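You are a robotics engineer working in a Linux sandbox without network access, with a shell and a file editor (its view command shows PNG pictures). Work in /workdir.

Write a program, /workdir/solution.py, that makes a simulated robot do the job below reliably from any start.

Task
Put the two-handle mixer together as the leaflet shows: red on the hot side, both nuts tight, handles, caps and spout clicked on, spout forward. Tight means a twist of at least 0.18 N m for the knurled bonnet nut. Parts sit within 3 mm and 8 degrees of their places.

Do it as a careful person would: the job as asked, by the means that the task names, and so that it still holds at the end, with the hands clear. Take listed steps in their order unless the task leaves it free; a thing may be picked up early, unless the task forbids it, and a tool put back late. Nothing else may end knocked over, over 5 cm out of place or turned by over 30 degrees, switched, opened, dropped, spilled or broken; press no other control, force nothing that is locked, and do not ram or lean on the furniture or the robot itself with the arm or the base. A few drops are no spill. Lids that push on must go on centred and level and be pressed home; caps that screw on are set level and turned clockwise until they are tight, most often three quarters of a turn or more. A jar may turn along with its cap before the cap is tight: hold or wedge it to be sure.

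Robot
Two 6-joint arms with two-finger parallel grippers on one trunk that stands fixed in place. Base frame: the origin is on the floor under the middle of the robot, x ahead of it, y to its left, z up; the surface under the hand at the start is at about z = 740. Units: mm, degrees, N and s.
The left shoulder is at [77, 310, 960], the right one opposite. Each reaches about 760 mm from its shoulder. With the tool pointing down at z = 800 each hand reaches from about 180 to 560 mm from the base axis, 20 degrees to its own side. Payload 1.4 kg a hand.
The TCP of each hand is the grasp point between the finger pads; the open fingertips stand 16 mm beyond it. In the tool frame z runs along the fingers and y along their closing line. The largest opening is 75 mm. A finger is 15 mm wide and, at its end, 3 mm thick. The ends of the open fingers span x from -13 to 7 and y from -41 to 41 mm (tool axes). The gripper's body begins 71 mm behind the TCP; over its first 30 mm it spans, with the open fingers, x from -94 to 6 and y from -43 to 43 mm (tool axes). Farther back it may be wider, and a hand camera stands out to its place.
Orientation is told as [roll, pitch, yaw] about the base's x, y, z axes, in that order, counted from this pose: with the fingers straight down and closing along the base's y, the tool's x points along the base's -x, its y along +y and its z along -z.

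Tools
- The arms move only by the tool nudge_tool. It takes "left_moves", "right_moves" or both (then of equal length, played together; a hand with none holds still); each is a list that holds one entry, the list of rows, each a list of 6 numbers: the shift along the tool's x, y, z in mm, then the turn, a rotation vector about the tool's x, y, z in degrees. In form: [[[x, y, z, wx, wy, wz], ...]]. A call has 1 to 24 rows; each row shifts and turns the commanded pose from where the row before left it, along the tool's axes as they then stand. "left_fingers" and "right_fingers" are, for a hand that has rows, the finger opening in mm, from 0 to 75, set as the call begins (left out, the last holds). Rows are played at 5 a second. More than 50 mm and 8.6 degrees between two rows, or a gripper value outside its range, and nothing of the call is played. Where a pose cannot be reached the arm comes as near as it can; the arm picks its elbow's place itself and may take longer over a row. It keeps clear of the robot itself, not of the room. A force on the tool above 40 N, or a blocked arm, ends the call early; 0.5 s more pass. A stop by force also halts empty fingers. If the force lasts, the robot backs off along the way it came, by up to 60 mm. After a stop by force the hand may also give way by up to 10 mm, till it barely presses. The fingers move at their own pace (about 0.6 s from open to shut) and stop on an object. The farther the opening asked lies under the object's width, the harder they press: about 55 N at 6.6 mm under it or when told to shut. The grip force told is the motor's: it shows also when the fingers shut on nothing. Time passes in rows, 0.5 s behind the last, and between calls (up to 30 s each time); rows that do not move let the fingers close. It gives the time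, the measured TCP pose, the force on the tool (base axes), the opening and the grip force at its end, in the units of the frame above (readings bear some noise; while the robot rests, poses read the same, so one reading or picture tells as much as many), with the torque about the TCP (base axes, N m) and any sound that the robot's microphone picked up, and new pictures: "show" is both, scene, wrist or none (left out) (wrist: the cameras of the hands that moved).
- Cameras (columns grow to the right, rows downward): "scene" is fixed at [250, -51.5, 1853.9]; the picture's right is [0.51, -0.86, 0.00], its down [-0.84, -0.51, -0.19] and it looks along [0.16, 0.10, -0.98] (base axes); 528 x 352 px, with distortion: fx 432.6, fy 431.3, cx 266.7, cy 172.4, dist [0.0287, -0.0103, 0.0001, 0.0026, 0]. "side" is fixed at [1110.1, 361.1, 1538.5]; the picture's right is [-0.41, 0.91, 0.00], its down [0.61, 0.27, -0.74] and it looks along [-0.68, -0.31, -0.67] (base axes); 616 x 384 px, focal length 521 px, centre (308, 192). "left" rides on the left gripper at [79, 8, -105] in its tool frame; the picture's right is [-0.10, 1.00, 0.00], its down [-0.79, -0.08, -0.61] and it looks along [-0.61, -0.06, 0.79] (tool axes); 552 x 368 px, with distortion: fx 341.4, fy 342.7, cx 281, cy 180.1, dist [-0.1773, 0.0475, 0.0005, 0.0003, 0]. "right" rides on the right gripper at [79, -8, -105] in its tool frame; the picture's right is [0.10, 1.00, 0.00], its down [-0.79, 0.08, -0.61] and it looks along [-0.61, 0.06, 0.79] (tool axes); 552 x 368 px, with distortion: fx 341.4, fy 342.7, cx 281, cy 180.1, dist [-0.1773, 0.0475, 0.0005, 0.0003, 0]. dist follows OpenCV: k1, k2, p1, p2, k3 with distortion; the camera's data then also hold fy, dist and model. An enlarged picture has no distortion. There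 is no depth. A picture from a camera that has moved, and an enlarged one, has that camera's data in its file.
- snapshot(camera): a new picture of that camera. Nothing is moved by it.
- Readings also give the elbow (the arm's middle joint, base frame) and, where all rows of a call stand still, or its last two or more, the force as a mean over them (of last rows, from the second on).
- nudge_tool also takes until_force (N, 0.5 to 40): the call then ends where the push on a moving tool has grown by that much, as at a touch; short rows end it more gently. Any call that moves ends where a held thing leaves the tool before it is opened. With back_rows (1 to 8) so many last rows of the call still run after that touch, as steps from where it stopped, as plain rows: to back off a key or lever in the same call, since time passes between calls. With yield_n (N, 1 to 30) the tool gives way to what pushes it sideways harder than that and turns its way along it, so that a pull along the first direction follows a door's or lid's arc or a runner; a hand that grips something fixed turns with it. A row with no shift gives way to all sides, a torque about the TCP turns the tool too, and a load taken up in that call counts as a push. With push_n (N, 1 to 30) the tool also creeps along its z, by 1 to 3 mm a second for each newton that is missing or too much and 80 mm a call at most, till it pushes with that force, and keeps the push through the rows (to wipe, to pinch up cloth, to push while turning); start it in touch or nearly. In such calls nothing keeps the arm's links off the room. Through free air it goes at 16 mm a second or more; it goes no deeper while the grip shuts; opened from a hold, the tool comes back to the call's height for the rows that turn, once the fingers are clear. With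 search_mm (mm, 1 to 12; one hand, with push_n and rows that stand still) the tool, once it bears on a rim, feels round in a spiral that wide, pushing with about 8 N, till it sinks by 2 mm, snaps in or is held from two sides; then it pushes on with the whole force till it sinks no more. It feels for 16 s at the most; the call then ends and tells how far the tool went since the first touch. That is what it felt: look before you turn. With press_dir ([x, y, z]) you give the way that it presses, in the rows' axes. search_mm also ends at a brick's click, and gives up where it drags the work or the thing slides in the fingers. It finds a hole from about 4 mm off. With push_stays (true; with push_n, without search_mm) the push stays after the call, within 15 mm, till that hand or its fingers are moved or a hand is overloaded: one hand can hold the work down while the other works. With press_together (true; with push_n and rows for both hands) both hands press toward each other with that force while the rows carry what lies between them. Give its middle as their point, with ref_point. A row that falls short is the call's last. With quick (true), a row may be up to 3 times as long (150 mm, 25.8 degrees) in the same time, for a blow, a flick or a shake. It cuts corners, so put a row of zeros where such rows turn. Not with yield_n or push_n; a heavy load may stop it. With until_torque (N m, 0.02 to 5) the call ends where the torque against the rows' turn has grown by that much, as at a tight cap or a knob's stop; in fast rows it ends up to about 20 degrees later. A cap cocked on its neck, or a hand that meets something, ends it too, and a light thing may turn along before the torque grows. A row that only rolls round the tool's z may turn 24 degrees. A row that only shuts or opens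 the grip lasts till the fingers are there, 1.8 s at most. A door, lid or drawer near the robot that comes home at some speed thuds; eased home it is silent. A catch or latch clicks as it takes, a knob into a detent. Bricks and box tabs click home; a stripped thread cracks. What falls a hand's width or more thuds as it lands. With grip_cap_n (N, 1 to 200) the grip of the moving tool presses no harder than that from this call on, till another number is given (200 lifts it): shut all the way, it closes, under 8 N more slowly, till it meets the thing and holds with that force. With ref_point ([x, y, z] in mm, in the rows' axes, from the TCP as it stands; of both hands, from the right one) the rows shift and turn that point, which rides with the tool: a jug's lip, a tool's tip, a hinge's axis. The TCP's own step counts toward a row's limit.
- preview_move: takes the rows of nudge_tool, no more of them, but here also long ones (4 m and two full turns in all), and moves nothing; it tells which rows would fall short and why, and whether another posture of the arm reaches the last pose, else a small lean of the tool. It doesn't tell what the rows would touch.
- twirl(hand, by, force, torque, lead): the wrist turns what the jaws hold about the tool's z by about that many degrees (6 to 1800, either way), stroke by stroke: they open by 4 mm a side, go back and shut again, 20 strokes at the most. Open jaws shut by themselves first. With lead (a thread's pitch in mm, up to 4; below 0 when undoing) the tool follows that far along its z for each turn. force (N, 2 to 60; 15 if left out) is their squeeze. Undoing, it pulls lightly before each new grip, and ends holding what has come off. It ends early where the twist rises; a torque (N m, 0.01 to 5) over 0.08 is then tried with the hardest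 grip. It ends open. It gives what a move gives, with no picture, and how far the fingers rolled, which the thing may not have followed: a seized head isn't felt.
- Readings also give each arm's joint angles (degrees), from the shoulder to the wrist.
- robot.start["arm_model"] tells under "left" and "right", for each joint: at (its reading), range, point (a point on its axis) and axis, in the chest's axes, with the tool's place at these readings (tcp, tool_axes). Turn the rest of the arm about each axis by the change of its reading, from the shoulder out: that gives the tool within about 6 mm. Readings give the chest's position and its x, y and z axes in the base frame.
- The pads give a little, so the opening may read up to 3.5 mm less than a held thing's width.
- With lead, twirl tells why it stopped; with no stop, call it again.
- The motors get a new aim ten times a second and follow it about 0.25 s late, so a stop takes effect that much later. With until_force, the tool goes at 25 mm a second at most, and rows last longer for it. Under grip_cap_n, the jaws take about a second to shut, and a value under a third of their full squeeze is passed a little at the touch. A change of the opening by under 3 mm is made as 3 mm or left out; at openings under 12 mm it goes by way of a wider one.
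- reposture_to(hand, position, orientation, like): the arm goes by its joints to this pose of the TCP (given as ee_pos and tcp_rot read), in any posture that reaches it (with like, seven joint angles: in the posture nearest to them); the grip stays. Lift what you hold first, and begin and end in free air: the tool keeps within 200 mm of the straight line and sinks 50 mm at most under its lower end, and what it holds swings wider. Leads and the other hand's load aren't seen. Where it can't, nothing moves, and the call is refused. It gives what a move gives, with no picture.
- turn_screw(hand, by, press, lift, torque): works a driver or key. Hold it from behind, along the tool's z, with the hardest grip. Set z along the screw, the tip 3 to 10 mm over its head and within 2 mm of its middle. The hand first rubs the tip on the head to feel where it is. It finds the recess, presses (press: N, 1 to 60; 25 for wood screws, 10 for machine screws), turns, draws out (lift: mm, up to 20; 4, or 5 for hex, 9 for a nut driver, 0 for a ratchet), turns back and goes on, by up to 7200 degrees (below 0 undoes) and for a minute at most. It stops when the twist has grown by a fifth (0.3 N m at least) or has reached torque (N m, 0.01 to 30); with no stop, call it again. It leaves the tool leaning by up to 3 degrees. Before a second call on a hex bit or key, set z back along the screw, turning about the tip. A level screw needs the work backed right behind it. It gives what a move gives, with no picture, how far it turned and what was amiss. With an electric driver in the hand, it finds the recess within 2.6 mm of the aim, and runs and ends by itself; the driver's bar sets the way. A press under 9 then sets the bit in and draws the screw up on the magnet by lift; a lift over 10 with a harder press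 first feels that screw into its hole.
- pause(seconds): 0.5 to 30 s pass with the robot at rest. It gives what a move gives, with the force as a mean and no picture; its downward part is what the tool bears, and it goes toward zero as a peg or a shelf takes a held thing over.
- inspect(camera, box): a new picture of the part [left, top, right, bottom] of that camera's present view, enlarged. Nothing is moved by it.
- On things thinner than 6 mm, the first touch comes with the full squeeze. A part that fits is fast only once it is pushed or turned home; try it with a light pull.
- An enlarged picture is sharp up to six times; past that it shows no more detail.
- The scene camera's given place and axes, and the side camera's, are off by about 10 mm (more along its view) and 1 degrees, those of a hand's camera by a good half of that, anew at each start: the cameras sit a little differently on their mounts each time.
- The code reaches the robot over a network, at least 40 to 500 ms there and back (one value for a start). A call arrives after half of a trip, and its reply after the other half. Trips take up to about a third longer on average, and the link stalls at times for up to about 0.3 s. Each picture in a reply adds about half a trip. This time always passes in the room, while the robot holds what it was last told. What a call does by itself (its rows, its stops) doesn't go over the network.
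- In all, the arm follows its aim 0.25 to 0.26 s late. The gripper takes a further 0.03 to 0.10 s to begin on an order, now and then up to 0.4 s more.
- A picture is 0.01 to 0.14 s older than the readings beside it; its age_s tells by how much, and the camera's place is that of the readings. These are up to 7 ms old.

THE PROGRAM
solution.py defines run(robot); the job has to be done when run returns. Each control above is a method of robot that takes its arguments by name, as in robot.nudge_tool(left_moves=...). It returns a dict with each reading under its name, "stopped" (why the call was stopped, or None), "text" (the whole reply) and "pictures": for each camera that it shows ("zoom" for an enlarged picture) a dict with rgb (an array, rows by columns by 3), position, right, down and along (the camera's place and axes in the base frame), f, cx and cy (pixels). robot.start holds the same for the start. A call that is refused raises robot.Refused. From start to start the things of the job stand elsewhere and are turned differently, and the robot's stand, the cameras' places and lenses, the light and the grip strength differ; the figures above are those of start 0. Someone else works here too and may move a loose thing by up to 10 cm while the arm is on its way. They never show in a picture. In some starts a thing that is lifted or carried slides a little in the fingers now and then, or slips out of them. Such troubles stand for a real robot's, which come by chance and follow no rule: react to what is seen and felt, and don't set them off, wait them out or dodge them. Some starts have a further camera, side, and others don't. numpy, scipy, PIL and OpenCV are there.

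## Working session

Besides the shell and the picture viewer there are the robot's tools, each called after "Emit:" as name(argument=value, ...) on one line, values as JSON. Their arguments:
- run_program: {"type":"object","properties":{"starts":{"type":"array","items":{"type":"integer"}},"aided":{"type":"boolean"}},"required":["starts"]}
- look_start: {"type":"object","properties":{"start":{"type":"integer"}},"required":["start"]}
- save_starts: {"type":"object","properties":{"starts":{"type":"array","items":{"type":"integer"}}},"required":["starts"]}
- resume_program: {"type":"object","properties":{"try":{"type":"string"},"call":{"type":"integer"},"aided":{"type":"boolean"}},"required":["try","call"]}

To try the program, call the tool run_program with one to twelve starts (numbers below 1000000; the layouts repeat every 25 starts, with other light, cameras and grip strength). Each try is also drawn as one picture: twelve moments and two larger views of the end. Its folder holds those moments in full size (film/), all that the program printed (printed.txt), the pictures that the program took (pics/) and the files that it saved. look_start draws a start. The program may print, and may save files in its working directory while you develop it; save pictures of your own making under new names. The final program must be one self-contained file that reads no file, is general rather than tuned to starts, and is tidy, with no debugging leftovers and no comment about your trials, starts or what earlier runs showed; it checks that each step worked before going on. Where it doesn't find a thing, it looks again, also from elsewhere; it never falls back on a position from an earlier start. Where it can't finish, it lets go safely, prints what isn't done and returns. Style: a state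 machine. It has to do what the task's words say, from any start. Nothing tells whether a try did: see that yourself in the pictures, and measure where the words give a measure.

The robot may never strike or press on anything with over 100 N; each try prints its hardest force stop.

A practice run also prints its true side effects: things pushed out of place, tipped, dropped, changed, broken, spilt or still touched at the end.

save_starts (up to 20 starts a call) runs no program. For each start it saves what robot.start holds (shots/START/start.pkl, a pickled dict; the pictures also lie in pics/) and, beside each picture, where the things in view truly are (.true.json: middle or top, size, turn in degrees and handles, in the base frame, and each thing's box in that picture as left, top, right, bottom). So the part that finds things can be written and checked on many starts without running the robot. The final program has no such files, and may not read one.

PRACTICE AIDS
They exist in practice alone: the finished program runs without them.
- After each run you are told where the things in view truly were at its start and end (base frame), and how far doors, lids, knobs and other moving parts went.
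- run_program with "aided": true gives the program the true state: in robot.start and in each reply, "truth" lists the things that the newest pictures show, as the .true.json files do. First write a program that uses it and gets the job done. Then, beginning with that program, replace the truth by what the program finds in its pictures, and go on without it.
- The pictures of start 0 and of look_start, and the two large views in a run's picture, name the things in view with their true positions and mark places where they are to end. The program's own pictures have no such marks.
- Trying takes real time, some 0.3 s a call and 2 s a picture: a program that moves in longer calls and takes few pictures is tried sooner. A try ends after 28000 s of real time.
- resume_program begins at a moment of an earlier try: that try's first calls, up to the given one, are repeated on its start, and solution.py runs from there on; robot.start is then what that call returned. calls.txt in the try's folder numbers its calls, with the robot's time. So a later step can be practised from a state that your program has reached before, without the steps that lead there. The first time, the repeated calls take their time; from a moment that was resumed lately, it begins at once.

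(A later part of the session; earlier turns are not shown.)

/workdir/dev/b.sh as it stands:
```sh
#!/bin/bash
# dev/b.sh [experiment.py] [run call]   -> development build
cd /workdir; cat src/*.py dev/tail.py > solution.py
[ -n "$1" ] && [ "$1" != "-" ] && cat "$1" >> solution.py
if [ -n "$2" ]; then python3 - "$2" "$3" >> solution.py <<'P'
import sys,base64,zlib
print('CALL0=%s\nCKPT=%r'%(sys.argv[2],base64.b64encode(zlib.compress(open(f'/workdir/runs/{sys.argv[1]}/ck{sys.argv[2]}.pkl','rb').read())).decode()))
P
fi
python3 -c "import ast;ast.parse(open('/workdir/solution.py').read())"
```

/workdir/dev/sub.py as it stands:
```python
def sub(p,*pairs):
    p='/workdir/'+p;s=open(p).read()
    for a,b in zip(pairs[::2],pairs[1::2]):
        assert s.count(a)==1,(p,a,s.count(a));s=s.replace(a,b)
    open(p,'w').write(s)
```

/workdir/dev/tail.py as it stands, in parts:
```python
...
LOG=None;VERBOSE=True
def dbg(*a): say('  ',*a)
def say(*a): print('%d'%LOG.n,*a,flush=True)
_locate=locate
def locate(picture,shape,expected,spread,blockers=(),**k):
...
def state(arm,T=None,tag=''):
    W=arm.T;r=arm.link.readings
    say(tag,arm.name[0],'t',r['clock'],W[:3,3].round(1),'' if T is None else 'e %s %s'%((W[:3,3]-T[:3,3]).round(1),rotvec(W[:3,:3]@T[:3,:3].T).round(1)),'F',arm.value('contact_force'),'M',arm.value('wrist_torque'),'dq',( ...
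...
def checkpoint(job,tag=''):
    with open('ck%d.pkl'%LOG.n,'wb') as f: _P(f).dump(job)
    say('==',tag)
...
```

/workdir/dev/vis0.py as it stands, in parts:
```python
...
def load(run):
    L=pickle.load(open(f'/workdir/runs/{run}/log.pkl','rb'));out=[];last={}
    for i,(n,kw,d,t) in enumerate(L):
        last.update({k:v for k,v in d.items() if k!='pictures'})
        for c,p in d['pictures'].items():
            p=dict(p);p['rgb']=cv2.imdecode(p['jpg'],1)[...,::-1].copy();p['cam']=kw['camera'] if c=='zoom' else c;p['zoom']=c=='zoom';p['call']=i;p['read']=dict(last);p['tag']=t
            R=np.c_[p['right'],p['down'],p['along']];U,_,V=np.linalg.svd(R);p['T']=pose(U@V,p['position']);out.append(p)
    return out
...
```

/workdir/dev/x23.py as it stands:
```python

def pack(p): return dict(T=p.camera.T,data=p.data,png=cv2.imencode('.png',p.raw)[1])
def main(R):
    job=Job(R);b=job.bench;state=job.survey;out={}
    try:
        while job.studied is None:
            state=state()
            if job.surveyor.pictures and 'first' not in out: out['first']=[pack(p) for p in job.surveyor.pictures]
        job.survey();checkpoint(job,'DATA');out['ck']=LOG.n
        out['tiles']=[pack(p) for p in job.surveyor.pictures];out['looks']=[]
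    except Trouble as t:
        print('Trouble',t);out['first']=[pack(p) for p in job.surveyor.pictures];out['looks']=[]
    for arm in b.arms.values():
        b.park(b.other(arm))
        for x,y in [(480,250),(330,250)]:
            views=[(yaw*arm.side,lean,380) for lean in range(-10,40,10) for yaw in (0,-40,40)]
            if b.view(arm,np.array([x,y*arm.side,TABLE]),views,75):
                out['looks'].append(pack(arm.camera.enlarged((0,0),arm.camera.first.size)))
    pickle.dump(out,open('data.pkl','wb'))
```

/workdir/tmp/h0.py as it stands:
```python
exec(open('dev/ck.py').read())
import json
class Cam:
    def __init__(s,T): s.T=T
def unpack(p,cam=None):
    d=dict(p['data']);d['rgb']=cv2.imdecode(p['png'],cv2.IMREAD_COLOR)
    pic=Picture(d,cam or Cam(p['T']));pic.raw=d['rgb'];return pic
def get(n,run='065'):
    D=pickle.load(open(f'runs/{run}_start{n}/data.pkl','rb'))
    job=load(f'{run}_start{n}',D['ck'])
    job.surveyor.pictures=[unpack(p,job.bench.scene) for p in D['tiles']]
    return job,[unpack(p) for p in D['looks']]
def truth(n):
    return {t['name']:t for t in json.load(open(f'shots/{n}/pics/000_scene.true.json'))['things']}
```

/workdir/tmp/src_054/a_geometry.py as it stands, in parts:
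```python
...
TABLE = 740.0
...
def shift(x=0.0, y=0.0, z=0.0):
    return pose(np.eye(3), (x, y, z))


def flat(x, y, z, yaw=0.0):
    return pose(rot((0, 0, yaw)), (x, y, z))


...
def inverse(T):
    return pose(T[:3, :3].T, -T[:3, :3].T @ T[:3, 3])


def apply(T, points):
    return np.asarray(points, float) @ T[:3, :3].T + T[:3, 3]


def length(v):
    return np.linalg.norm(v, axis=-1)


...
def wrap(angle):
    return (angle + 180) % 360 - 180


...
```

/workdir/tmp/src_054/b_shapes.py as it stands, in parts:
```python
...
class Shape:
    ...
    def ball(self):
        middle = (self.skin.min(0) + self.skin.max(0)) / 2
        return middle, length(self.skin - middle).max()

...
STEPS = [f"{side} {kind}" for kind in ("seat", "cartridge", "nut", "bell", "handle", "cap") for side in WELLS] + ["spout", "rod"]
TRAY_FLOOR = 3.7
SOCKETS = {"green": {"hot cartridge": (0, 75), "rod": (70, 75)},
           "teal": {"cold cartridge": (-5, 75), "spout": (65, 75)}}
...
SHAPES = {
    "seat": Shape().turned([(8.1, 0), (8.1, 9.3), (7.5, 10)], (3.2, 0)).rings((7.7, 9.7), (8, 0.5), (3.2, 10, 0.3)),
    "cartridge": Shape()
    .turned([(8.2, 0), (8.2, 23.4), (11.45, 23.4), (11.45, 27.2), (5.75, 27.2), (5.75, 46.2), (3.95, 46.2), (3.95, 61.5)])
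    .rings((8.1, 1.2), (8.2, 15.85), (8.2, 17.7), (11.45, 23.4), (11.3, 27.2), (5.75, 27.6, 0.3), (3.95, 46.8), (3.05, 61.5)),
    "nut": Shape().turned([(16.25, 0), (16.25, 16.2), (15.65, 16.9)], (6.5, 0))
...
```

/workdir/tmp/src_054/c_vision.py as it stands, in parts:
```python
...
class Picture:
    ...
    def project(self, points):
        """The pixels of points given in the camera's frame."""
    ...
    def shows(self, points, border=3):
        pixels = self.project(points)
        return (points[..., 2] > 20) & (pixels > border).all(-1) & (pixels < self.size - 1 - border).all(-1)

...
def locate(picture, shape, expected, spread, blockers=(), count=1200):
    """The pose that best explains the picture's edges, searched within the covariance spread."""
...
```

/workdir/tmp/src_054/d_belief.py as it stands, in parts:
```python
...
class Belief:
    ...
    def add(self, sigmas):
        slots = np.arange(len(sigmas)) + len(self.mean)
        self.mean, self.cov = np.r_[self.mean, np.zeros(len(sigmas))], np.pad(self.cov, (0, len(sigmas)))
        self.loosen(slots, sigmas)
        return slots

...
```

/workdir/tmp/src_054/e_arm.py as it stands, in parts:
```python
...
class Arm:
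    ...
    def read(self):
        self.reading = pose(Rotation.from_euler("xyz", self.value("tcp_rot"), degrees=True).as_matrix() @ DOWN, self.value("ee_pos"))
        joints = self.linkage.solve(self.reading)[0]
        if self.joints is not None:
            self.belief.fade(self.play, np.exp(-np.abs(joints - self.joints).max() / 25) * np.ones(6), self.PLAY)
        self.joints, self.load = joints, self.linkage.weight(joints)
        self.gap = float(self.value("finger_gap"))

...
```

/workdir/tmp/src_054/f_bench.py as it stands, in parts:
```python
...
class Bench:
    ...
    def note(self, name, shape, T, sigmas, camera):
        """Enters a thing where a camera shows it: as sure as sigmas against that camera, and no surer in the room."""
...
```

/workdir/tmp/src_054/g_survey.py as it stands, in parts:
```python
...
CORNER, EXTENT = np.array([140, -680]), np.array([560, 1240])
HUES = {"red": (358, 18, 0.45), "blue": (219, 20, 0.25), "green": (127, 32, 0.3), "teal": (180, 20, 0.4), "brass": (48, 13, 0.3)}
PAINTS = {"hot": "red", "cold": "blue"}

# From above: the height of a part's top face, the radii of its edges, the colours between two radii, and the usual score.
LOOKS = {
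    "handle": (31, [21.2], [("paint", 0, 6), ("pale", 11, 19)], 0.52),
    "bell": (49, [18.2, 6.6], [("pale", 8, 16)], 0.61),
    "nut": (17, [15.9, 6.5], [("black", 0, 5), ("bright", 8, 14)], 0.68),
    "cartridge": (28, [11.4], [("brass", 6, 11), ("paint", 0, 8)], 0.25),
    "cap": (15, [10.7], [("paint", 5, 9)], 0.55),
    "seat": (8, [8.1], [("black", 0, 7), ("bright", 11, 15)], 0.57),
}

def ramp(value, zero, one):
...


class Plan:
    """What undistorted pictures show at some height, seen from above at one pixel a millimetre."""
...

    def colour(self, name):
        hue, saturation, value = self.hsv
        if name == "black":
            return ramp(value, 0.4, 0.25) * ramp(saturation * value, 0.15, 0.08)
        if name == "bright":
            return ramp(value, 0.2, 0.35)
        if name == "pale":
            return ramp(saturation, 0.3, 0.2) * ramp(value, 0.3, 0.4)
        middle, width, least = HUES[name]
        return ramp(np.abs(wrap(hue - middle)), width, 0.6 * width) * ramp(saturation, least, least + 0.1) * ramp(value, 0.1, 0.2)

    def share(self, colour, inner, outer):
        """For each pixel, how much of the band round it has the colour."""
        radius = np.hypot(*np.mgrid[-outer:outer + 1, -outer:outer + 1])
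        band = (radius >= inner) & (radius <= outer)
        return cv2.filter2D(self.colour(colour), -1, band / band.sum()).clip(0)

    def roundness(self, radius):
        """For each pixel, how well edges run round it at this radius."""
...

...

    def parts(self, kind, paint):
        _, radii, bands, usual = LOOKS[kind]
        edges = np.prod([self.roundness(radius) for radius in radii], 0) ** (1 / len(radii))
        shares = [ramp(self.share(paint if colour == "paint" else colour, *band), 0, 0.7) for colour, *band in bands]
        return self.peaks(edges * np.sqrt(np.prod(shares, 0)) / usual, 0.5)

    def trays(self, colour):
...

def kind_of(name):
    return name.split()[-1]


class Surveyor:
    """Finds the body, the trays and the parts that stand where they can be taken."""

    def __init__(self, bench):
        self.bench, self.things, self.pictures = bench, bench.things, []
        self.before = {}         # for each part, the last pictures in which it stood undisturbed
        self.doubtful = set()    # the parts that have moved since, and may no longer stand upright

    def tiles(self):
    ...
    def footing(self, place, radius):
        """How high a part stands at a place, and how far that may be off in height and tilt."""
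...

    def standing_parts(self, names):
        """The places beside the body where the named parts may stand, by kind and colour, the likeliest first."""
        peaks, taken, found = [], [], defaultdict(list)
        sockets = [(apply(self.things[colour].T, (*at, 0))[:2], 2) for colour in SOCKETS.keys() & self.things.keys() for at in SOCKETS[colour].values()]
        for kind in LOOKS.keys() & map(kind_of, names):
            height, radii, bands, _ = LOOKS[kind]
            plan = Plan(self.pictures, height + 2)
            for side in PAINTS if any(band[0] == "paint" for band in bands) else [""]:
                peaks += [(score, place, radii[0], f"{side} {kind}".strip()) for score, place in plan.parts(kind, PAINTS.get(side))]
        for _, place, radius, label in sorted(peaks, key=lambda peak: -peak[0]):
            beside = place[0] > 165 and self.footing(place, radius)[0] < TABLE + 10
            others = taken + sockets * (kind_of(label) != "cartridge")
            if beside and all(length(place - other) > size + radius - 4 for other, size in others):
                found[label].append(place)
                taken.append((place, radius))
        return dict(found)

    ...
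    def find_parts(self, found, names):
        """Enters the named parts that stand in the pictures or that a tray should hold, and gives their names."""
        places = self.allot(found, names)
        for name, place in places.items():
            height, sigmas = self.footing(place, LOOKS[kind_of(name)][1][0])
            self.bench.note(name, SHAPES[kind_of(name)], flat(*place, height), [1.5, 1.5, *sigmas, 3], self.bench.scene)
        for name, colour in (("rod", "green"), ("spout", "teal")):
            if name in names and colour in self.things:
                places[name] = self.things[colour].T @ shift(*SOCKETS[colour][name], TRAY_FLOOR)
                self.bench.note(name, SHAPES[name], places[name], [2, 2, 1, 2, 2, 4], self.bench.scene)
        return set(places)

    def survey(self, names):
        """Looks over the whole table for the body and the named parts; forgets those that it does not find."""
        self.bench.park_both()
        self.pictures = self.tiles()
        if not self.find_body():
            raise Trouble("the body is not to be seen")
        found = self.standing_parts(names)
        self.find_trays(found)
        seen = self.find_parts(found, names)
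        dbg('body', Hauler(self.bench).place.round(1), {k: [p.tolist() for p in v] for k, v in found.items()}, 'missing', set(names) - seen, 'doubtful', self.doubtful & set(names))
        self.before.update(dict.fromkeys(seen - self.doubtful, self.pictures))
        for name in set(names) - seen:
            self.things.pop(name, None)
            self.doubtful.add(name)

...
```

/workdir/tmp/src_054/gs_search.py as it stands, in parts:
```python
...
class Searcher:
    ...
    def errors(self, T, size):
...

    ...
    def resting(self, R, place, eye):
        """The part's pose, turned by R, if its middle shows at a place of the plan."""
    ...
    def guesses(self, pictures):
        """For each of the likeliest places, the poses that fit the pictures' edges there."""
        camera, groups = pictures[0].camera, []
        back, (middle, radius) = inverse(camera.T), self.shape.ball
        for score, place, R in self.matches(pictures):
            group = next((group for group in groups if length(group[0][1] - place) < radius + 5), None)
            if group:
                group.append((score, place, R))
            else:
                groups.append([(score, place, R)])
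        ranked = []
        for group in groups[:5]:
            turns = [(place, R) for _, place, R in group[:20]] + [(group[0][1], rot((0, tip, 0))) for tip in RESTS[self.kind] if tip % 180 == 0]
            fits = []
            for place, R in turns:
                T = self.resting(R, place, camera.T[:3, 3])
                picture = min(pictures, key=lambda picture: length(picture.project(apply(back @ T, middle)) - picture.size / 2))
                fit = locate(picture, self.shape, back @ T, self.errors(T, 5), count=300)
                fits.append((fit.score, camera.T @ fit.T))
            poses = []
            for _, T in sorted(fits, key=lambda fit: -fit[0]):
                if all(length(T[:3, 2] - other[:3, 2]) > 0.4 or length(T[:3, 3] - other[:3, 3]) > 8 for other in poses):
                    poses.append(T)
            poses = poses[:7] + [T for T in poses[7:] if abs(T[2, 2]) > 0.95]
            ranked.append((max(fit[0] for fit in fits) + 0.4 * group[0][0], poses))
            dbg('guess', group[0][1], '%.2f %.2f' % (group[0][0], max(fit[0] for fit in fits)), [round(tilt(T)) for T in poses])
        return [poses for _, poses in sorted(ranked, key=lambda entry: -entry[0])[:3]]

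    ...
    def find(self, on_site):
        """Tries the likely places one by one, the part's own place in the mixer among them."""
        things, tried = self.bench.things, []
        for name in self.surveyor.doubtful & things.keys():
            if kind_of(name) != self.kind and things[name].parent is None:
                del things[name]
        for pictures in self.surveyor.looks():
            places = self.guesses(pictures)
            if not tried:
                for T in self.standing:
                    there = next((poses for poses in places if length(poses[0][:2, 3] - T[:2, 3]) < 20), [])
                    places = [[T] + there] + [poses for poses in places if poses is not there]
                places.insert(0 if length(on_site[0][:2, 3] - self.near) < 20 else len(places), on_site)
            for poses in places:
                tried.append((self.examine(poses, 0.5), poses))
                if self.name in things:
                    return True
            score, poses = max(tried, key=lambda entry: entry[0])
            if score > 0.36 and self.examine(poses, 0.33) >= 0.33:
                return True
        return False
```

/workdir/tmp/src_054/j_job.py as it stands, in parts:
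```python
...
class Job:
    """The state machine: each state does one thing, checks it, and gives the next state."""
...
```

```bash
cd /workdir && cat dev/sub.py && cat > tmp/e1.py <<'E'
exec(open('dev/sub.py').read())
sub('src/g_survey.py','''# From above: the height of a part's top face, the radii of its edges, the colours between two radii, and the usual score.
LOOKS = {
    "handle": (31, [21.2], [("paint", 0, 6), ("pale", 11, 19)], 0.52),
    "bell": (49, [18.2, 6.6], [("pale", 8, 16)], 0.61),
    "nut": (17, [15.9, 6.5], [("black", 0, 5), ("bright", 8, 14)], 0.68),
    "cartridge": (28, [11.4], [("brass", 6, 11), ("paint", 0, 8)], 0.25),
    "cap": (15, [10.7], [("paint", 5, 9)], 0.55),
    "seat": (8, [8.1], [("black", 0, 7), ("bright", 11, 15)], 0.57),
}''','''# From above: the height of a part's top face, the radii of its edges, and the colours between two radii.
LOOKS = {
    "handle": (31, [21.2], {"paint": (0, 6), "pale": (11, 19)}),
    "bell": (49, [18.2, 6.6], {"pale": (8, 16)}),
    "nut": (17, [15.9, 6.5], {"black": (0, 5), "bright": (8, 14)}),
    "cartridge": (28, [11.4], {"brass": (6, 11), "paint": (0, 8)}),
    "cap": (15, [10.7], {"paint": (5, 9)}),
    "seat": (8, [8.1], {"black": (0, 7), "bright": (11, 15)}),
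}''',
'''        middle, width, least = HUES[name]
        return ramp(np.abs(wrap(hue - middle)), width, 0.6 * width) * ramp(saturation, least, least + 0.1) * ramp(value, 0.1, 0.2)

    def share(self, colour, inner, outer):
        """For each pixel, how much of the band round it has the colour."""
        radius = np.hypot(*np.mgrid[-outer:outer + 1, -outer:outer + 1])
        band = (radius >= inner) & (radius <= outer)
        return cv2.filter2D(self.colour(colour), -1, band / band.sum()).clip(0)
''','''        if name == "paint":
            return self.colour("red") + self.colour("blue")
        middle, width, least = HUES[name]
        return (ramp(np.abs(wrap(hue - middle)), width, 0.6 * width) * ramp(value, 0.1, 0.2)
                * (saturation if faded else ramp(saturation, least, least + 0.1)))

    @staticmethod
    def share(colour, inner, outer):
        """For each pixel, how much of the band round it has the colour."""
        radius = np.hypot(*np.mgrid[-outer:outer + 1, -outer:outer + 1])
        band = (radius >= inner) & (radius <= outer)
        return cv2.filter2D(colour, -1, band / band.sum())
''',
'''    def colour(self, name):
        hue,''','''    def colour(self, name, faded=False):
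        hue,''',
'''    def parts(self, kind, paint):
        _, radii, bands, usual = LOOKS[kind]
        edges = np.prod([self.roundness(radius) for radius in radii], 0) ** (1 / len(radii))
        shares = [ramp(self.share(paint if colour == "paint" else colour, *band), 0, 0.7) for colour, *band in bands]
        return self.peaks(edges * np.sqrt(np.prod(shares, 0)) / usual, 0.5)
''','''    def parts(self, kind):
        """The places that are round like a part: each with its label, and with how well its colours agree, which glare may spoil."""
        _, radii, bands = LOOKS[kind]
        edges = np.prod([self.roundness(radius) for radius in radii], 0) ** (1 / len(radii))
        colours = np.sqrt(np.prod([ramp(self.share(self.colour(name), *band), 0, 0.7) for name, band in bands.items()], 0))
        redness = self.share(self.colour("red", True) - self.colour("blue", True), *bands.get("paint", (0, 0)))
        for _, place in self.peaks(edges * (1 + colours), 0.3):
            spot = tuple(place - CORNER)
            side = "hot" if redness[spot] + 0.002 * np.sign(place[1]) > 0 else "cold"
            dbg2(kind, place, side, redness[spot], colours[spot], edges[spot])
            yield place, f"{side} {kind}" if "paint" in bands else kind, colours[spot]
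''',
'''    def standing_parts(self, names):
        """The places beside the body where the named parts may stand, by kind and colour, the likeliest first."""
        peaks, taken, found = [], [], defaultdict(list)
''','''    def upright(self, kind, place):
        """The pose of a part that stands at a place, and how far it may be off."""
        height, sigmas = self.footing(place, LOOKS[kind][1][0])
        return flat(*place, height), [1.5, 1.5, *sigmas, 3]

    def standing_parts(self, pictures, names):
        """The places beside the body where the named parts may stand, by kind and colour, the likeliest first."""
        peaks, taken, found = [], [], defaultdict(list)
''',
'''            height, radii, bands, _ = LOOKS[kind]
            plan = Plan(self.pictures, height + 2)
            for side in PAINTS if any(band[0] == "paint" for band in bands) else [""]:
                peaks += [(score, place, radii[0], f"{side} {kind}".strip()) for score, place in plan.parts(kind, PAINTS.get(side))]
        for _, place, radius, label in sorted(peaks, key=lambda peak: -peak[0]):
            beside = place[0] > 165 and self.footing(place, radius)[0] < TABLE + 10
            others = taken + sockets * (kind_of(label) != "cartridge")
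            if beside and all(length(place - other) > size + radius - 4 for other, size in others):
''','''            (height, radii, _), fits = LOOKS[kind], []
            for place, label, colours in Plan(pictures, height + 2).parts(kind):
                T = self.upright(kind, place)[0]
                if place[0] > 165 and T[2, 3] < TABLE + 10:
                    fits.append((try_pose(pictures, SHAPES[kind], T, np.diag([2, 2, 1, 1, 1, 1]))[0] + 0.12 * colours, place, label))
            fits.sort(key=lambda fit: -fit[0])
            dbg2('   ', kind, [(round(s, 2), p.tolist(), l) for s, p, l in fits])
            peaks += [(score - 0.2 * (rank > 1), place, radii[0], label) for rank, (score, place, label) in enumerate(fits) if score > 0.44]
        for _, place, radius, label in sorted(peaks, key=lambda peak: -peak[0]):
            others = taken + sockets * (kind_of(label) != "cartridge")
            if all(length(place - other) > size + radius - 4 for other, size in others):
''',
'''            height, sigmas = self.footing(place, LOOKS[kind_of(name)][1][0])
            self.bench.note(name, SHAPES[kind_of(name)], flat(*place, height), [1.5, 1.5, *sigmas, 3], self.bench.scene)
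''','''            self.bench.note(name, SHAPES[kind_of(name)], *self.upright(kind_of(name), place), self.bench.scene)
''',
'found = self.standing_parts(names)','found = self.standing_parts(self.pictures, names)',
'''def kind_of(name):
    return name.split()[-1]
''','''def kind_of(name):
    return name.split()[-1]


def try_pose(pictures, shape, T, errors):
    """How well, and in what pose near T, a shape fits the one of a camera's pictures that shows it best."""
    camera = pictures[0].camera
    seen = inverse(camera.T) @ T
    picture = min(pictures, key=lambda picture: length(picture.project(apply(seen, shape.ball[0])) - picture.size / 2))
    fit = locate(picture, shape, seen, errors, count=300)
    return fit.score, camera.T @ fit.T
''')
sub('src/gs_search.py','''        camera, groups = pictures[0].camera, []
        back, (middle, radius) = inverse(camera.T), self.shape.ball
''','''        eye, groups = pictures[0].camera.T[:3, 3], []
''','< radius + 5','< self.shape.ball[1] + 5',
'''            fits = []
            for place, R in turns:
                T = self.resting(R, place, camera.T[:3, 3])
                picture = min(pictures, key=lambda picture: length(picture.project(apply(back @ T, middle)) - picture.size / 2))
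                fit = locate(picture, self.shape, back @ T, self.errors(T, 5), count=300)
                fits.append((fit.score, camera.T @ fit.T))
            poses = []
''','''            fits = [try_pose(pictures, self.shape, T, self.errors(T, 5)) for T in (self.resting(R, place, eye) for place, R in turns)]
            poses = []
''')
E
python3 tmp/e1.py; cat > tmp/h3.py <<'E'
exec(open('tmp/h0.py').read())
QUIET=True;V='-v' in sys.argv
REC=[]
def dbg2(*a):
    REC.append(a)
NAMES={'rubber seat':'seat','hot cartridge':'hot cartridge','cold cartridge':'cold cartridge','cover bell':'bell','knurled bonnet nut':'nut','red banded handle':'hot handle','blue banded handle':'cold handle','hot index cap':'hot cap','cold index cap':'cold cap'}
def things(n): return json.load(open(f'shots/{n}/pics/000_scene.true.json'))['things']
for a in sys.argv[1:]:
    if a=='-v': continue
    run,n=a.split('_') if '_' in a else ('065',a);n=int(n)
    job,looks=get(n,run);S=job.surveyor;b=job.bench;T=things(n)
    off=np.array([t['centre'][:2] for t in T if t['name']=='faucet body'][0])-b.things['body'].T[:2,3]
    for k,pics in enumerate([S.pictures]+[[p] for p in looks]):
        REC.clear();t0=time.time();found=S.standing_parts(pics,STEPS)
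        sc={(l,tuple(p)):s for r in REC if r[0]=='   ' for s,p,l in r[2]}
        red={(r[0],tuple(r[1])):r[3] for r in REC if r[0]!='   '}
        out=[];hit=set()
        for l,spots in sorted(found.items(),key=lambda e:kind_of(e[0])):
            for p in spots:
                near=min(T,key=lambda t:length(np.array(t['centre'][:2])-off-p)+100*('tray' in t['name']));d=length(np.array(near['centre'][:2])-off-p)
                ok=NAMES.get(near['name'])==l and d<12
                if ok: hit.add(id(near))
                out.append(('%s %.2f'%(l,sc[l,tuple(p)]) if ok else 'FALSE(%s %.2f %s %s)'%(l,sc[l,tuple(p)],p,near['name'] if d<25 else ''))+(' r%.2f'%red[kind_of(l),tuple(p)] if ' ' in l else ''))
        miss=[t['name'] for t in T if t['name'] in NAMES and id(t) not in hit and (k==0 or pics[0].shows(apply(inverse(pics[0].camera.T),np.array([t['centre']])),25)[0])]
        print(n,k,'MISS %s'%miss if miss else '',', '.join(out),'%.1fs'%(time.time()-t0))
E
python3 tmp/h3.py 332 258 375 215 208 345 > tmp/o1.txt & python3 tmp/h3.py 294 257 235 390 367 343 > tmp/o2.txt; wait; cat tmp/o1.txt tmp/o2.txt
```

```text
def sub(p,*pairs):
    p='/workdir/'+p;s=open(p).read()
    for a,b in zip(pairs[::2],pairs[1::2]):
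        assert s.count(a)==1,(p,a,s.count(a));s=s.replace(a,b)
    open(p,'w').write(s)
332 0  bell 0.71, bell 0.66, hot cap 0.76 r0.66, cold cap 0.65 r-0.20, cold cartridge 0.58 r-0.32, hot cartridge 0.55 r0.28, hot handle 0.67 r0.79, cold handle 0.56 r-0.24, nut 0.76, nut 0.51, seat 0.90, seat 0.80 4.8s
332 1 MISS ['hot cartridge', 'knurled bonnet nut'] bell 0.69, FALSE(hot cap 0.44 [583 175] hot cartridge) r0.11, hot handle 0.48 r0.36, FALSE(nut 0.74 [368  64] knurled bonnet nut), seat 0.84 3.7s
332 2 MISS ['hot cartridge', 'cover bell', 'knurled bonnet nut', 'red banded handle', 'knurled bonnet nut', 'cold index cap'] hot cap 0.77 r0.60, FALSE(hot handle 0.53 [514  93] red banded handle) r0.19, FALSE(nut 0.68 [367  68] knurled bonnet nut), seat 0.73 3.3s
332 3 MISS ['hot cartridge', 'cold cartridge'] bell 0.73, cold cap 0.84 r-0.47, cold handle 0.64 r-0.42, hot handle 0.63 r0.09, nut 0.80, nut 0.68, seat 0.83 3.4s
332 4 MISS ['rubber seat', 'hot cartridge', 'cover bell', 'cold cartridge', 'cover bell', 'knurled bonnet nut', 'red banded handle', 'hot index cap'] cold cap 0.81 r-0.59, cold handle 0.75 r-0.46, FALSE(hot handle 0.62 [519  67] red banded handle) r0.03, nut 0.84, seat 0.87, FALSE(seat 0.47 [417 113] rubber seat) 3.1s
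258 0  bell 0.77, bell 0.74, hot cap 0.74 r0.63, cold cap 0.58 r-0.22, cold cartridge 0.55 r-0.36, hot cartridge 0.53 r0.27, hot handle 0.69 r0.81, cold handle 0.58 r-0.18, nut 0.75, nut 0.73, seat 0.87, seat 0.83 3.3s
258 1 MISS ['hot cartridge', 'cover bell'] hot cap 0.80 r0.56, hot handle 0.68 r0.40, nut 0.80, seat 0.87 3.2s
258 2 MISS ['hot cartridge', 'cover bell', 'cold cartridge', 'cover bell'] hot cap 0.71 r0.49, cold cap 0.53 r-0.38, hot handle 0.60 r0.24, cold handle 0.49 r0.00, nut 0.75, seat 0.63 3.7s
258 3 MISS ['cold cartridge'] bell 0.64, cold cap 0.63 r-0.55, cold handle 0.68 r-0.09, FALSE(hot handle 0.50 [533 193] red banded handle) r0.01, nut 0.77, FALSE(nut 0.50 [588 194] ), seat 0.85 4.1s
258 4 MISS ['rubber seat', 'hot cartridge', 'cold cartridge', 'red banded handle', 'blue banded handle'] bell 0.63, cold cap 0.54 r-0.48, FALSE(hot handle 0.59 [ 520 -284] blue banded handle) r0.01, FALSE(nut 0.74 [437 268] knurled bonnet nut), nut 0.71, seat 0.69, FALSE(seat 0.59 [363 156] rubber seat) 3.4s
375 0  bell 0.75, bell 0.73, hot cap 0.76 r0.66, cold cap 0.60 r-0.24, cold cartridge 0.57 r-0.33, hot cartridge 0.52 r0.17, cold handle 0.72 r-0.30, hot handle 0.70 r0.83, nut 0.76, nut 0.74, seat 0.88, seat 0.74 3.4s
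375 1 MISS ['hot cartridge'] bell 0.71, hot cap 0.74 r0.57, hot handle 0.73 r0.60, nut 0.81, seat 0.83 3.0s
375 2 MISS ['hot cartridge', 'cold cartridge', 'cover bell', 'hot index cap'] bell 0.69, FALSE(bell 0.55 [ 511 -256] cover bell), FALSE(bell 0.44 [ 490 -296] ), FALSE(cold cap 0.53 [ 451 -276] cold index cap) r-0.50, hot handle 0.68 r0.35, FALSE(cold handle 0.49 [ 511 -335] blue banded handle) r-0.00, nut 0.81, seat 0.73 3.3s
375 3 MISS ['cold cartridge'] bell 0.71, cold cap 0.61 r-0.59, cold handle 0.46 r-0.05, nut 0.77, seat 0.82 3.5s
375 4 MISS ['rubber seat', 'hot cartridge', 'cover bell', 'rubber seat', 'cold cartridge', 'knurled bonnet nut', 'red banded handle', 'blue banded handle'] bell 0.68, cold cap 0.52 r-0.56, FALSE(nut 0.74 [426 192] knurled bonnet nut), nut 0.69, FALSE(seat 0.54 [428 136] rubber seat) 3.0s
215 0  bell 0.82, bell 0.72, cold cap 0.84 r-0.65, hot cap 0.76 r0.64, hot cartridge 0.66 r0.02, cold cartridge 0.56 r-0.32, hot handle 0.80 r0.80, cold handle 0.75 r-0.53, nut 0.82, nut 0.79, seat 0.88, seat 0.82, FALSE(seat 0.46 [613 205] drain lift rod) 3.1s
215 1 MISS ['hot cartridge'] bell 0.50, hot handle 0.71 r0.57, nut 0.82, seat 0.86 2.8s
215 2 MISS ['hot cartridge', 'cold cartridge', 'cover bell', 'blue banded handle'] FALSE(bell 0.50 [ 495 -249] ), bell 0.45, hot cap 0.74 r0.49, hot handle 0.64 r0.39, FALSE(cold handle 0.54 [ 517 -286] blue banded handle) r-0.04, nut 0.80, nut 0.68, seat 0.73, FALSE(seat 0.44 [535 214] red banded handle) 3.4s
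215 3 MISS ['cold cartridge'] bell 0.68, FALSE(cold cap 0.47 [ 586 -267] cold cartridge) r-0.25, cold handle 0.73 r-0.43, nut 0.78, seat 0.81 3.5s
215 4 MISS ['rubber seat', 'hot cartridge', 'cold cartridge', 'red banded handle'] bell 0.64, cold cap 0.79 r-0.46, cold handle 0.57 r-0.06, nut 0.72, FALSE(nut 0.64 [433 251] knurled bonnet nut), seat 0.57, FALSE(seat 0.53 [367 156] rubber seat), FALSE(seat 0.46 [ 553 -287] ) 3.2s
208 0  bell 0.75, bell 0.64, hot cap 0.84 r0.40, cold cap 0.66 r-0.49, cold cartridge 0.65 r-0.26, hot cartridge 0.55 r0.29, hot handle 0.70 r0.73, cold handle 0.70 r-0.55, nut 0.75, nut 0.71, seat 0.89, seat 0.87 3.5s
208 1 MISS ['hot cartridge', 'cover bell'] hot cap 0.84 r0.58, hot handle 0.69 r0.45, nut 0.83, seat 0.88 3.1s
208 2 MISS ['hot cartridge', 'cover bell', 'cold cartridge', 'blue banded handle'] bell 0.60, FALSE(bell 0.48 [ 493 -243] ), hot cap 0.76 r0.53, cold cap 0.51 r-0.45, hot handle 0.65 r0.30, FALSE(hot handle 0.53 [ 515 -279] blue banded handle) r0.00, nut 0.80, seat 0.78 3.4s
208 3 MISS ['cold cartridge'] bell 0.70, cold cap 0.66 r-0.65, FALSE(cold cap 0.48 [ 588 -261] cold cartridge) r-0.47, cold handle 0.75 r-0.52, FALSE(hot handle 0.52 [527 191] red banded handle) r0.05, nut 0.77, FALSE(nut 0.48 [582 192] ), seat 0.88 3.0s
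208 4 MISS ['rubber seat', 'cold cartridge', 'cover bell', 'knurled bonnet nut', 'red banded handle', 'hot index cap'] FALSE(bell 0.52 [510 150] ), cold cap 0.62 r-0.62, cold handle 0.49 r-0.55, nut 0.75, seat 0.86 3.5s
345 0  bell 0.74, bell 0.70, hot cap 0.78 r0.66, cold cap 0.77 r-0.43, cold cartridge 0.55 r-0.43, hot cartridge 0.51 r0.26, hot handle 0.73 r0.80, cold handle 0.72 r-0.46, nut 0.86, nut 0.73, seat 0.89, seat 0.80 3.9s
345 1 MISS ['hot cartridge', 'red banded handle'] bell 0.66, hot cap 0.76 r0.60, seat 0.86 3.7s
345 2 MISS ['rubber seat', 'hot cartridge', 'cold cartridge', 'cover bell', 'red banded handle', 'cold index cap'] bell 0.65, FALSE(bell 0.50 [ 500 -293] cover bell), hot cap 0.67 r0.54, FALSE(hot cap 0.46 [575 184] hot cartridge) r0.17, FALSE(cold cap 0.56 [ 441 -221] cold index cap) r-0.57, FALSE(cold handle 0.63 [494 156] red banded handle) r-0.00, nut 0.76 3.5s
345 3 MISS ['hot cartridge', 'cold cartridge'] bell 0.63, FALSE(bell 0.49 [479 114] ), cold cap 0.75 r-0.67, cold handle 0.71 r-0.48, FALSE(cold handle 0.58 [495 146] red banded handle) r-0.08, nut 0.77, seat 0.86 3.2s
345 4 MISS ['rubber seat', 'hot cartridge', 'cover bell', 'cold cartridge', 'red banded handle', 'blue banded handle'] bell 0.65, FALSE(bell 0.48 [504 230] cover bell), cold cap 0.65 r-0.62, nut 0.67, seat 0.76, FALSE(seat 0.71 [359  93] rubber seat), FALSE(seat 0.44 [ 562 -309] ) 3.4s
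294 0  bell 0.72, bell 0.70, hot cap 0.75 r0.65, cold cap 0.70 r-0.26, cold cartridge 0.58 r-0.35, hot cartridge 0.51 r0.27, hot handle 0.70 r0.79, cold handle 0.66 r-0.29, nut 0.74, nut 0.67, seat 0.87, seat 0.78 4.9s
294 1 MISS ['hot cartridge'] bell 0.69, hot cap 0.75 r0.48, FALSE(cold cap 0.44 [433 -98] ) r-0.55, hot handle 0.53 r0.51, nut 0.73, seat 0.81 4.3s
294 2 MISS ['hot cartridge', 'cold cartridge', 'cover bell', 'knurled bonnet nut'] bell 0.67, hot cap 0.76 r0.57, hot handle 0.61 r0.19, FALSE(nut 0.61 [ 415 -272] knurled bonnet nut), seat 0.61 3.5s
294 3 MISS ['hot cartridge', 'cold cartridge'] bell 0.69, cold cap 0.85 r-0.43, cold handle 0.71 r-0.36, FALSE(hot handle 0.63 [510 153] red banded handle) r0.10, nut 0.78, seat 0.88 3.9s
294 4 MISS ['hot cartridge', 'cover bell', 'cold cartridge', 'knurled bonnet nut', 'red banded handle', 'blue banded handle'] bell 0.62, FALSE(bell 0.51 [505 230] cover bell), cold cap 0.76 r-0.51, nut 0.79, FALSE(nut 0.74 [361  81] knurled bonnet nut), seat 0.76, seat 0.64, FALSE(seat 0.59 [413 126] rubber seat) 3.0s
257 0  bell 0.76, bell 0.72, cold cap 0.80 r-0.42, hot cap 0.77 r0.67, cold cartridge 0.62 r-0.32, hot cartridge 0.53 r0.14, hot handle 0.72 r0.83, cold handle 0.66 r-0.29, nut 0.77, nut 0.71, seat 0.84, seat 0.75 3.3s
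257 1 MISS ['hot cartridge', 'knurled bonnet nut', 'red banded handle'] bell 0.66, hot cap 0.62 r0.14, FALSE(nut 0.78 [374  72] knurled bonnet nut), seat 0.78 2.7s
257 2 MISS ['rubber seat', 'hot cartridge', 'cover bell', 'rubber seat', 'cold cartridge', 'cover bell', 'knurled bonnet nut', 'red banded handle', 'knurled bonnet nut', 'blue banded handle', 'cold index cap'] FALSE(bell 0.53 [492 130] ), hot cap 0.75 r0.61, FALSE(nut 0.56 [370  79] knurled bonnet nut), FALSE(seat 0.57 [415 146] rubber seat) 3.2s
257 3 MISS ['hot cartridge', 'cold cartridge'] bell 0.69, cold cap 0.84 r-0.58, cold handle 0.71 r-0.44, hot handle 0.59 r0.12, nut 0.85, seat 0.85 3.0s
257 4 MISS ['rubber seat', 'hot cartridge', 'cover bell', 'cold cartridge', 'knurled bonnet nut', 'hot index cap'] bell 0.69, FALSE(bell 0.48 [523 226] cover bell), cold cap 0.79 r-0.64, cold handle 0.74 r-0.51, hot handle 0.57 r0.11, nut 0.85, seat 0.84 3.1s
235 0  bell 0.72, bell 0.69, hot cap 0.71 r0.68, cold cap 0.61 r-0.33, cold cartridge 0.59 r-0.31, hot cartridge 0.51 r0.27, hot handle 0.70 r0.84, cold handle 0.63 r-0.24, nut 0.71, nut 0.71, seat 0.85, seat 0.78 3.6s
235 1 MISS ['hot cartridge', 'cover bell'] hot cap 0.76 r0.58, hot handle 0.72 r0.42, nut 0.65, FALSE(nut 0.47 [ 582 -161] ), seat 0.79 3.2s
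235 2 MISS ['hot cartridge', 'cover bell', 'cold cartridge', 'cover bell', 'knurled bonnet nut', 'blue banded handle', 'cold index cap'] hot cap 0.74 r0.58, FALSE(hot cap 0.47 [591 273] hot cartridge) r0.03, FALSE(cold cap 0.51 [ 416 -186] cold index cap) r-0.40, hot handle 0.64 r0.19, FALSE(nut 0.70 [ 457 -241] knurled bonnet nut), nut 0.65, seat 0.58, FALSE(seat 0.44 [553 252] red banded handle) 3.3s
235 3 MISS ['cold cartridge'] bell 0.71, cold cap 0.66 r-0.61, FALSE(cold cap 0.45 [ 590 -261] cold cartridge) r-0.43, cold handle 0.72 r-0.44, nut 0.87, seat 0.87, FALSE(seat 0.44 [ 560 -196] ) 3.0s
235 4 MISS ['hot cartridge', 'rubber seat', 'cold cartridge', 'red banded handle'] bell 0.67, FALSE(bell 0.52 [502 217] ), cold cap 0.56 r-0.61, cold handle 0.70 r-0.32, FALSE(hot handle 0.54 [523 250] red banded handle) r0.11, nut 0.86, seat 0.69, FALSE(seat 0.44 [ 566 -197] ) 3.5s
390 0  bell 0.75, bell 0.70, cold cap 0.88 r-0.65, hot cap 0.72 r0.65, cold cartridge 0.62 r-0.33, hot cartridge 0.57 r0.41, cold handle 0.72 r-0.61, hot handle 0.70 r0.66, nut 0.71, nut 0.68, seat 0.85, seat 0.75 3.2s
390 1 MISS ['hot cartridge', 'cover bell'] hot handle 0.72 r0.64, nut 0.78, seat 0.80 2.5s
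390 2 MISS ['hot cartridge', 'cover bell', 'cold cartridge', 'cover bell', 'blue banded handle'] FALSE(bell 0.52 [ 492 -247] ), hot cap 0.75 r0.59, hot handle 0.64 r0.49, FALSE(hot handle 0.53 [ 514 -282] blue banded handle) r0.02, nut 0.81, nut 0.70, seat 0.73 3.2s
390 3 MISS ['cold cartridge'] bell 0.68, cold handle 0.73 r-0.45, nut 0.78, seat 0.85 2.8s
390 4 MISS ['rubber seat', 'hot cartridge', 'rubber seat', 'cold cartridge', 'red banded handle'] bell 0.67, FALSE(bell 0.54 [476 180] ), cold cap 0.82 r-0.50, cold handle 0.67 r-0.14, FALSE(hot handle 0.51 [496 211] red banded handle) r0.04, nut 0.79, FALSE(nut 0.76 [430 250] knurled bonnet nut), FALSE(seat 0.64 [365 156] rubber seat) 3.4s
367 0  bell 0.79, bell 0.65, hot cap 0.74 r0.65, cold cap 0.68 r-0.62, cold cartridge 0.72 r-0.08, hot cartridge 0.45 r0.30, cold handle 0.73 r-0.73, hot handle 0.71 r0.77, nut 0.78, nut 0.72, seat 0.86, seat 0.83 3.2s
367 1 MISS ['hot cartridge', 'cold cartridge', 'cover bell'] bell 0.66, FALSE(bell 0.62 [ 525 -158] cover bell), hot handle 0.67 r0.24, nut 0.83, seat 0.83 3.2s
367 2 MISS ['hot cartridge', 'rubber seat', 'cold cartridge', 'cover bell', 'red banded handle', 'knurled bonnet nut', 'blue banded handle', 'cold index cap'] bell 0.68, FALSE(bell 0.49 [ 499 -190] ), FALSE(bell 0.45 [ 523 -155] cover bell), hot cap 0.75 r0.62, nut 0.81, seat 0.70 3.4s
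367 3 MISS ['cold cartridge'] bell 0.67, cold cap 0.62 r-0.56, FALSE(cold cap 0.44 [ 597 -221] cold cartridge) r-0.49, cold handle 0.71 r-0.37, nut 0.76, seat 0.86 4.5s
367 4 MISS ['hot cartridge', 'cold cartridge', 'red banded handle'] bell 0.68, cold cap 0.50 r-0.54, cold handle 0.69 r-0.17, nut 0.76, seat 0.72, seat 0.63 4.7s
343 0  bell 0.76, bell 0.73, hot cap 0.76 r0.61, cold cap 0.75 r-0.47, cold cartridge 0.66 r-0.31, hot cartridge 0.61 r0.35, hot handle 0.71 r0.76, cold handle 0.68 r-0.55, nut 0.72, nut 0.71, seat 0.88, seat 0.85 3.6s
343 1 MISS ['hot cartridge'] bell 0.45, hot handle 0.70 r0.59, nut 0.71, seat 0.86 3.5s
343 2 MISS ['hot cartridge', 'cover bell', 'cold cartridge', 'cover bell', 'red banded handle', 'knurled bonnet nut', 'blue banded handle'] FALSE(bell 0.53 [ 504 -197] cover bell), FALSE(bell 0.52 [ 482 -241] ), hot cap 0.76 r0.63, FALSE(hot handle 0.62 [538 203] red banded handle) r0.35, FALSE(cold handle 0.52 [ 504 -276] blue banded handle) r-0.02, nut 0.76, FALSE(nut 0.72 [ 325 -120] knurled bonnet nut), seat 0.76 5.6s
343 3 MISS ['cold cartridge'] bell 0.67, FALSE(bell 0.46 [521 163] ), cold cap 0.60 r-0.61, FALSE(cold cap 0.47 [ 584 -259] cold cartridge) r-0.44, cold handle 0.74 r-0.43, FALSE(hot handle 0.56 [539 197] red banded handle) r0.12, nut 0.83, FALSE(nut 0.47 [585 197] ), seat 0.86 2.8s
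343 4 MISS ['rubber seat', 'hot cartridge', 'cold cartridge', 'red banded handle'] bell 0.64, FALSE(bell 0.49 [517 338] cover bell), cold cap 0.48 r-0.56, cold handle 0.63 r-0.01, FALSE(nut 0.64 [424 270] knurled bonnet nut), nut 0.49, seat 0.70, FALSE(seat 0.59 [377 143] rubber seat), FALSE(seat 0.46 [ 546 -281] ) 3.2s
```

```bash
cd /workdir && cat > tmp/e2.py <<'E'
exec(open('dev/sub.py').read())
sub('src/g_survey.py','if score > 0.44]','if score > 0.4]',
'''        for name, colour in (("rod", "green"), ("spout", "teal")):
            if name in names and colour in self.things:
                places[name] = self.things[colour].T @ shift(*SOCKETS[colour][name], TRAY_FLOOR)
                self.bench.note(name, SHAPES[name], places[name], [2, 2, 1, 2, 2, 4], self.bench.scene)
''','''        for colour in sorted(SOCKETS.keys() & self.things.keys()):
            for name in sorted(SOCKETS[colour].keys() & names - places.keys()):
                places[name] = self.things[colour].T @ shift(*SOCKETS[colour][name], TRAY_FLOOR)
                self.bench.note(name, SHAPES[kind_of(name)], places[name], [2, 2, 1, 2, 2, 4], self.bench.scene)
                if kind_of(name) in LOOKS:    # it ought to have shown
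                    self.doubtful.add(name)
''',
"dbg2(kind, place","dbg(None, kind, place","dbg2('   ', kind","dbg(None, '   ', kind")
sub('src/gs_search.py','if score > 0.36 and self.examine','if score > 0.36 and self.name in self.surveyor.before and self.examine')
sub('dev/tail.py',"def dbg(*a): say('  ',*a)","def dbg(*a):\n    if a[0] is not None: say('  ',*a)\n    elif a[1]=='   ': say('    fits',a[2],' '.join('%s%.2f@%d,%d'%(l[0] if ' ' in l else '',s,*p) for s,p,l in a[3] if s>0.36))")
sub('tmp/h3.py',"def dbg2(*a):\n    REC.append(a)","def dbg(*a):\n    REC.append(a[1:])","[S.pictures]+[[p] for p in looks]","[S.pictures]")
E
python3 tmp/e2.py; python3 -c "
print({'a':1,'b':2}.keys() & ['a','b'] - {'a':1}.keys(), ({'a':1,'b':2}.keys() & ['a','b']) - {'a':1}.keys())"; grep -n "before" src/*.py | grep -v "belief\|before, \|(before)"; rm -rf runs/056_start332/pics runs/065_*/pics runs/065_*/v*.jpg; dev/b.sh dev/x23.py
```

```text
{'b'} {'b'}
src/c_vision.py:105:        offsets = steps[2:-2] + 0.25 * (before - after) / np.minimum(before - 2 * here + after, -1e-3)
src/c_vision.py:106:        strength = ((here >= before) & (here > after)) * here**3 / (here**2 + 64) / (here.max(1, keepdims=True) + 1e-3)
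src/e_arm.py:22:            before = [arm.reading[:3, 3] for arm in self.arms]
src/e_arm.py:24:            if all(length(arm.reading[:3, 3] - place) < 0.35 for arm, place in zip(self.arms, before)):
src/g_survey.py:121:        self.before = {}         # for each part, the last pictures in which it stood undisturbed
src/g_survey.py:213:            self.doubtful |= self.before.keys() & wanting
src/g_survey.py:239:        self.before.update(dict.fromkeys(seen - self.doubtful, self.pictures))
src/gs_search.py:23:        """A plan of where something stands out from its ground that is neither a known thing nor was there before."""
src/gs_search.py:26:        changed = ramp(length(plan - Plan(self.surveyor.before.get(self.name, pictures), self.level).image), 20, 50)
src/gs_search.py:132:            if score > 0.36 and self.name in self.surveyor.before and self.examine(poses, 0.33) >= 0.33:
src/j_job.py:141:        self.surveyor.before.pop(self.todo.pop(0), None)
```

```bash
cd /workdir && python3 - <<'E'
exec(open('dev/sub.py').read())
sub('src/g_survey.py','sorted(SOCKETS[colour].keys() & names - places.keys())','sorted((SOCKETS[colour].keys() & names) - places.keys())')
E
cat > dev/x24.py <<'E'
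def pack(p): return dict(T=p.camera.T,data=p.data,png=cv2.imencode('.png',p.raw)[1])
def main(R):
    job=Job(R);b=job.bench;state=job.survey;out={'looks':[]}
    while not job.surveyor.pictures: state=state()
    checkpoint(job,'DATA');out['ck']=LOG.n;out['tiles']=[pack(p) for p in job.surveyor.pictures]
    pickle.dump(out,open('data.pkl','wb'))
E
dev/b.sh dev/x24.py
```

```text
(no output)
```

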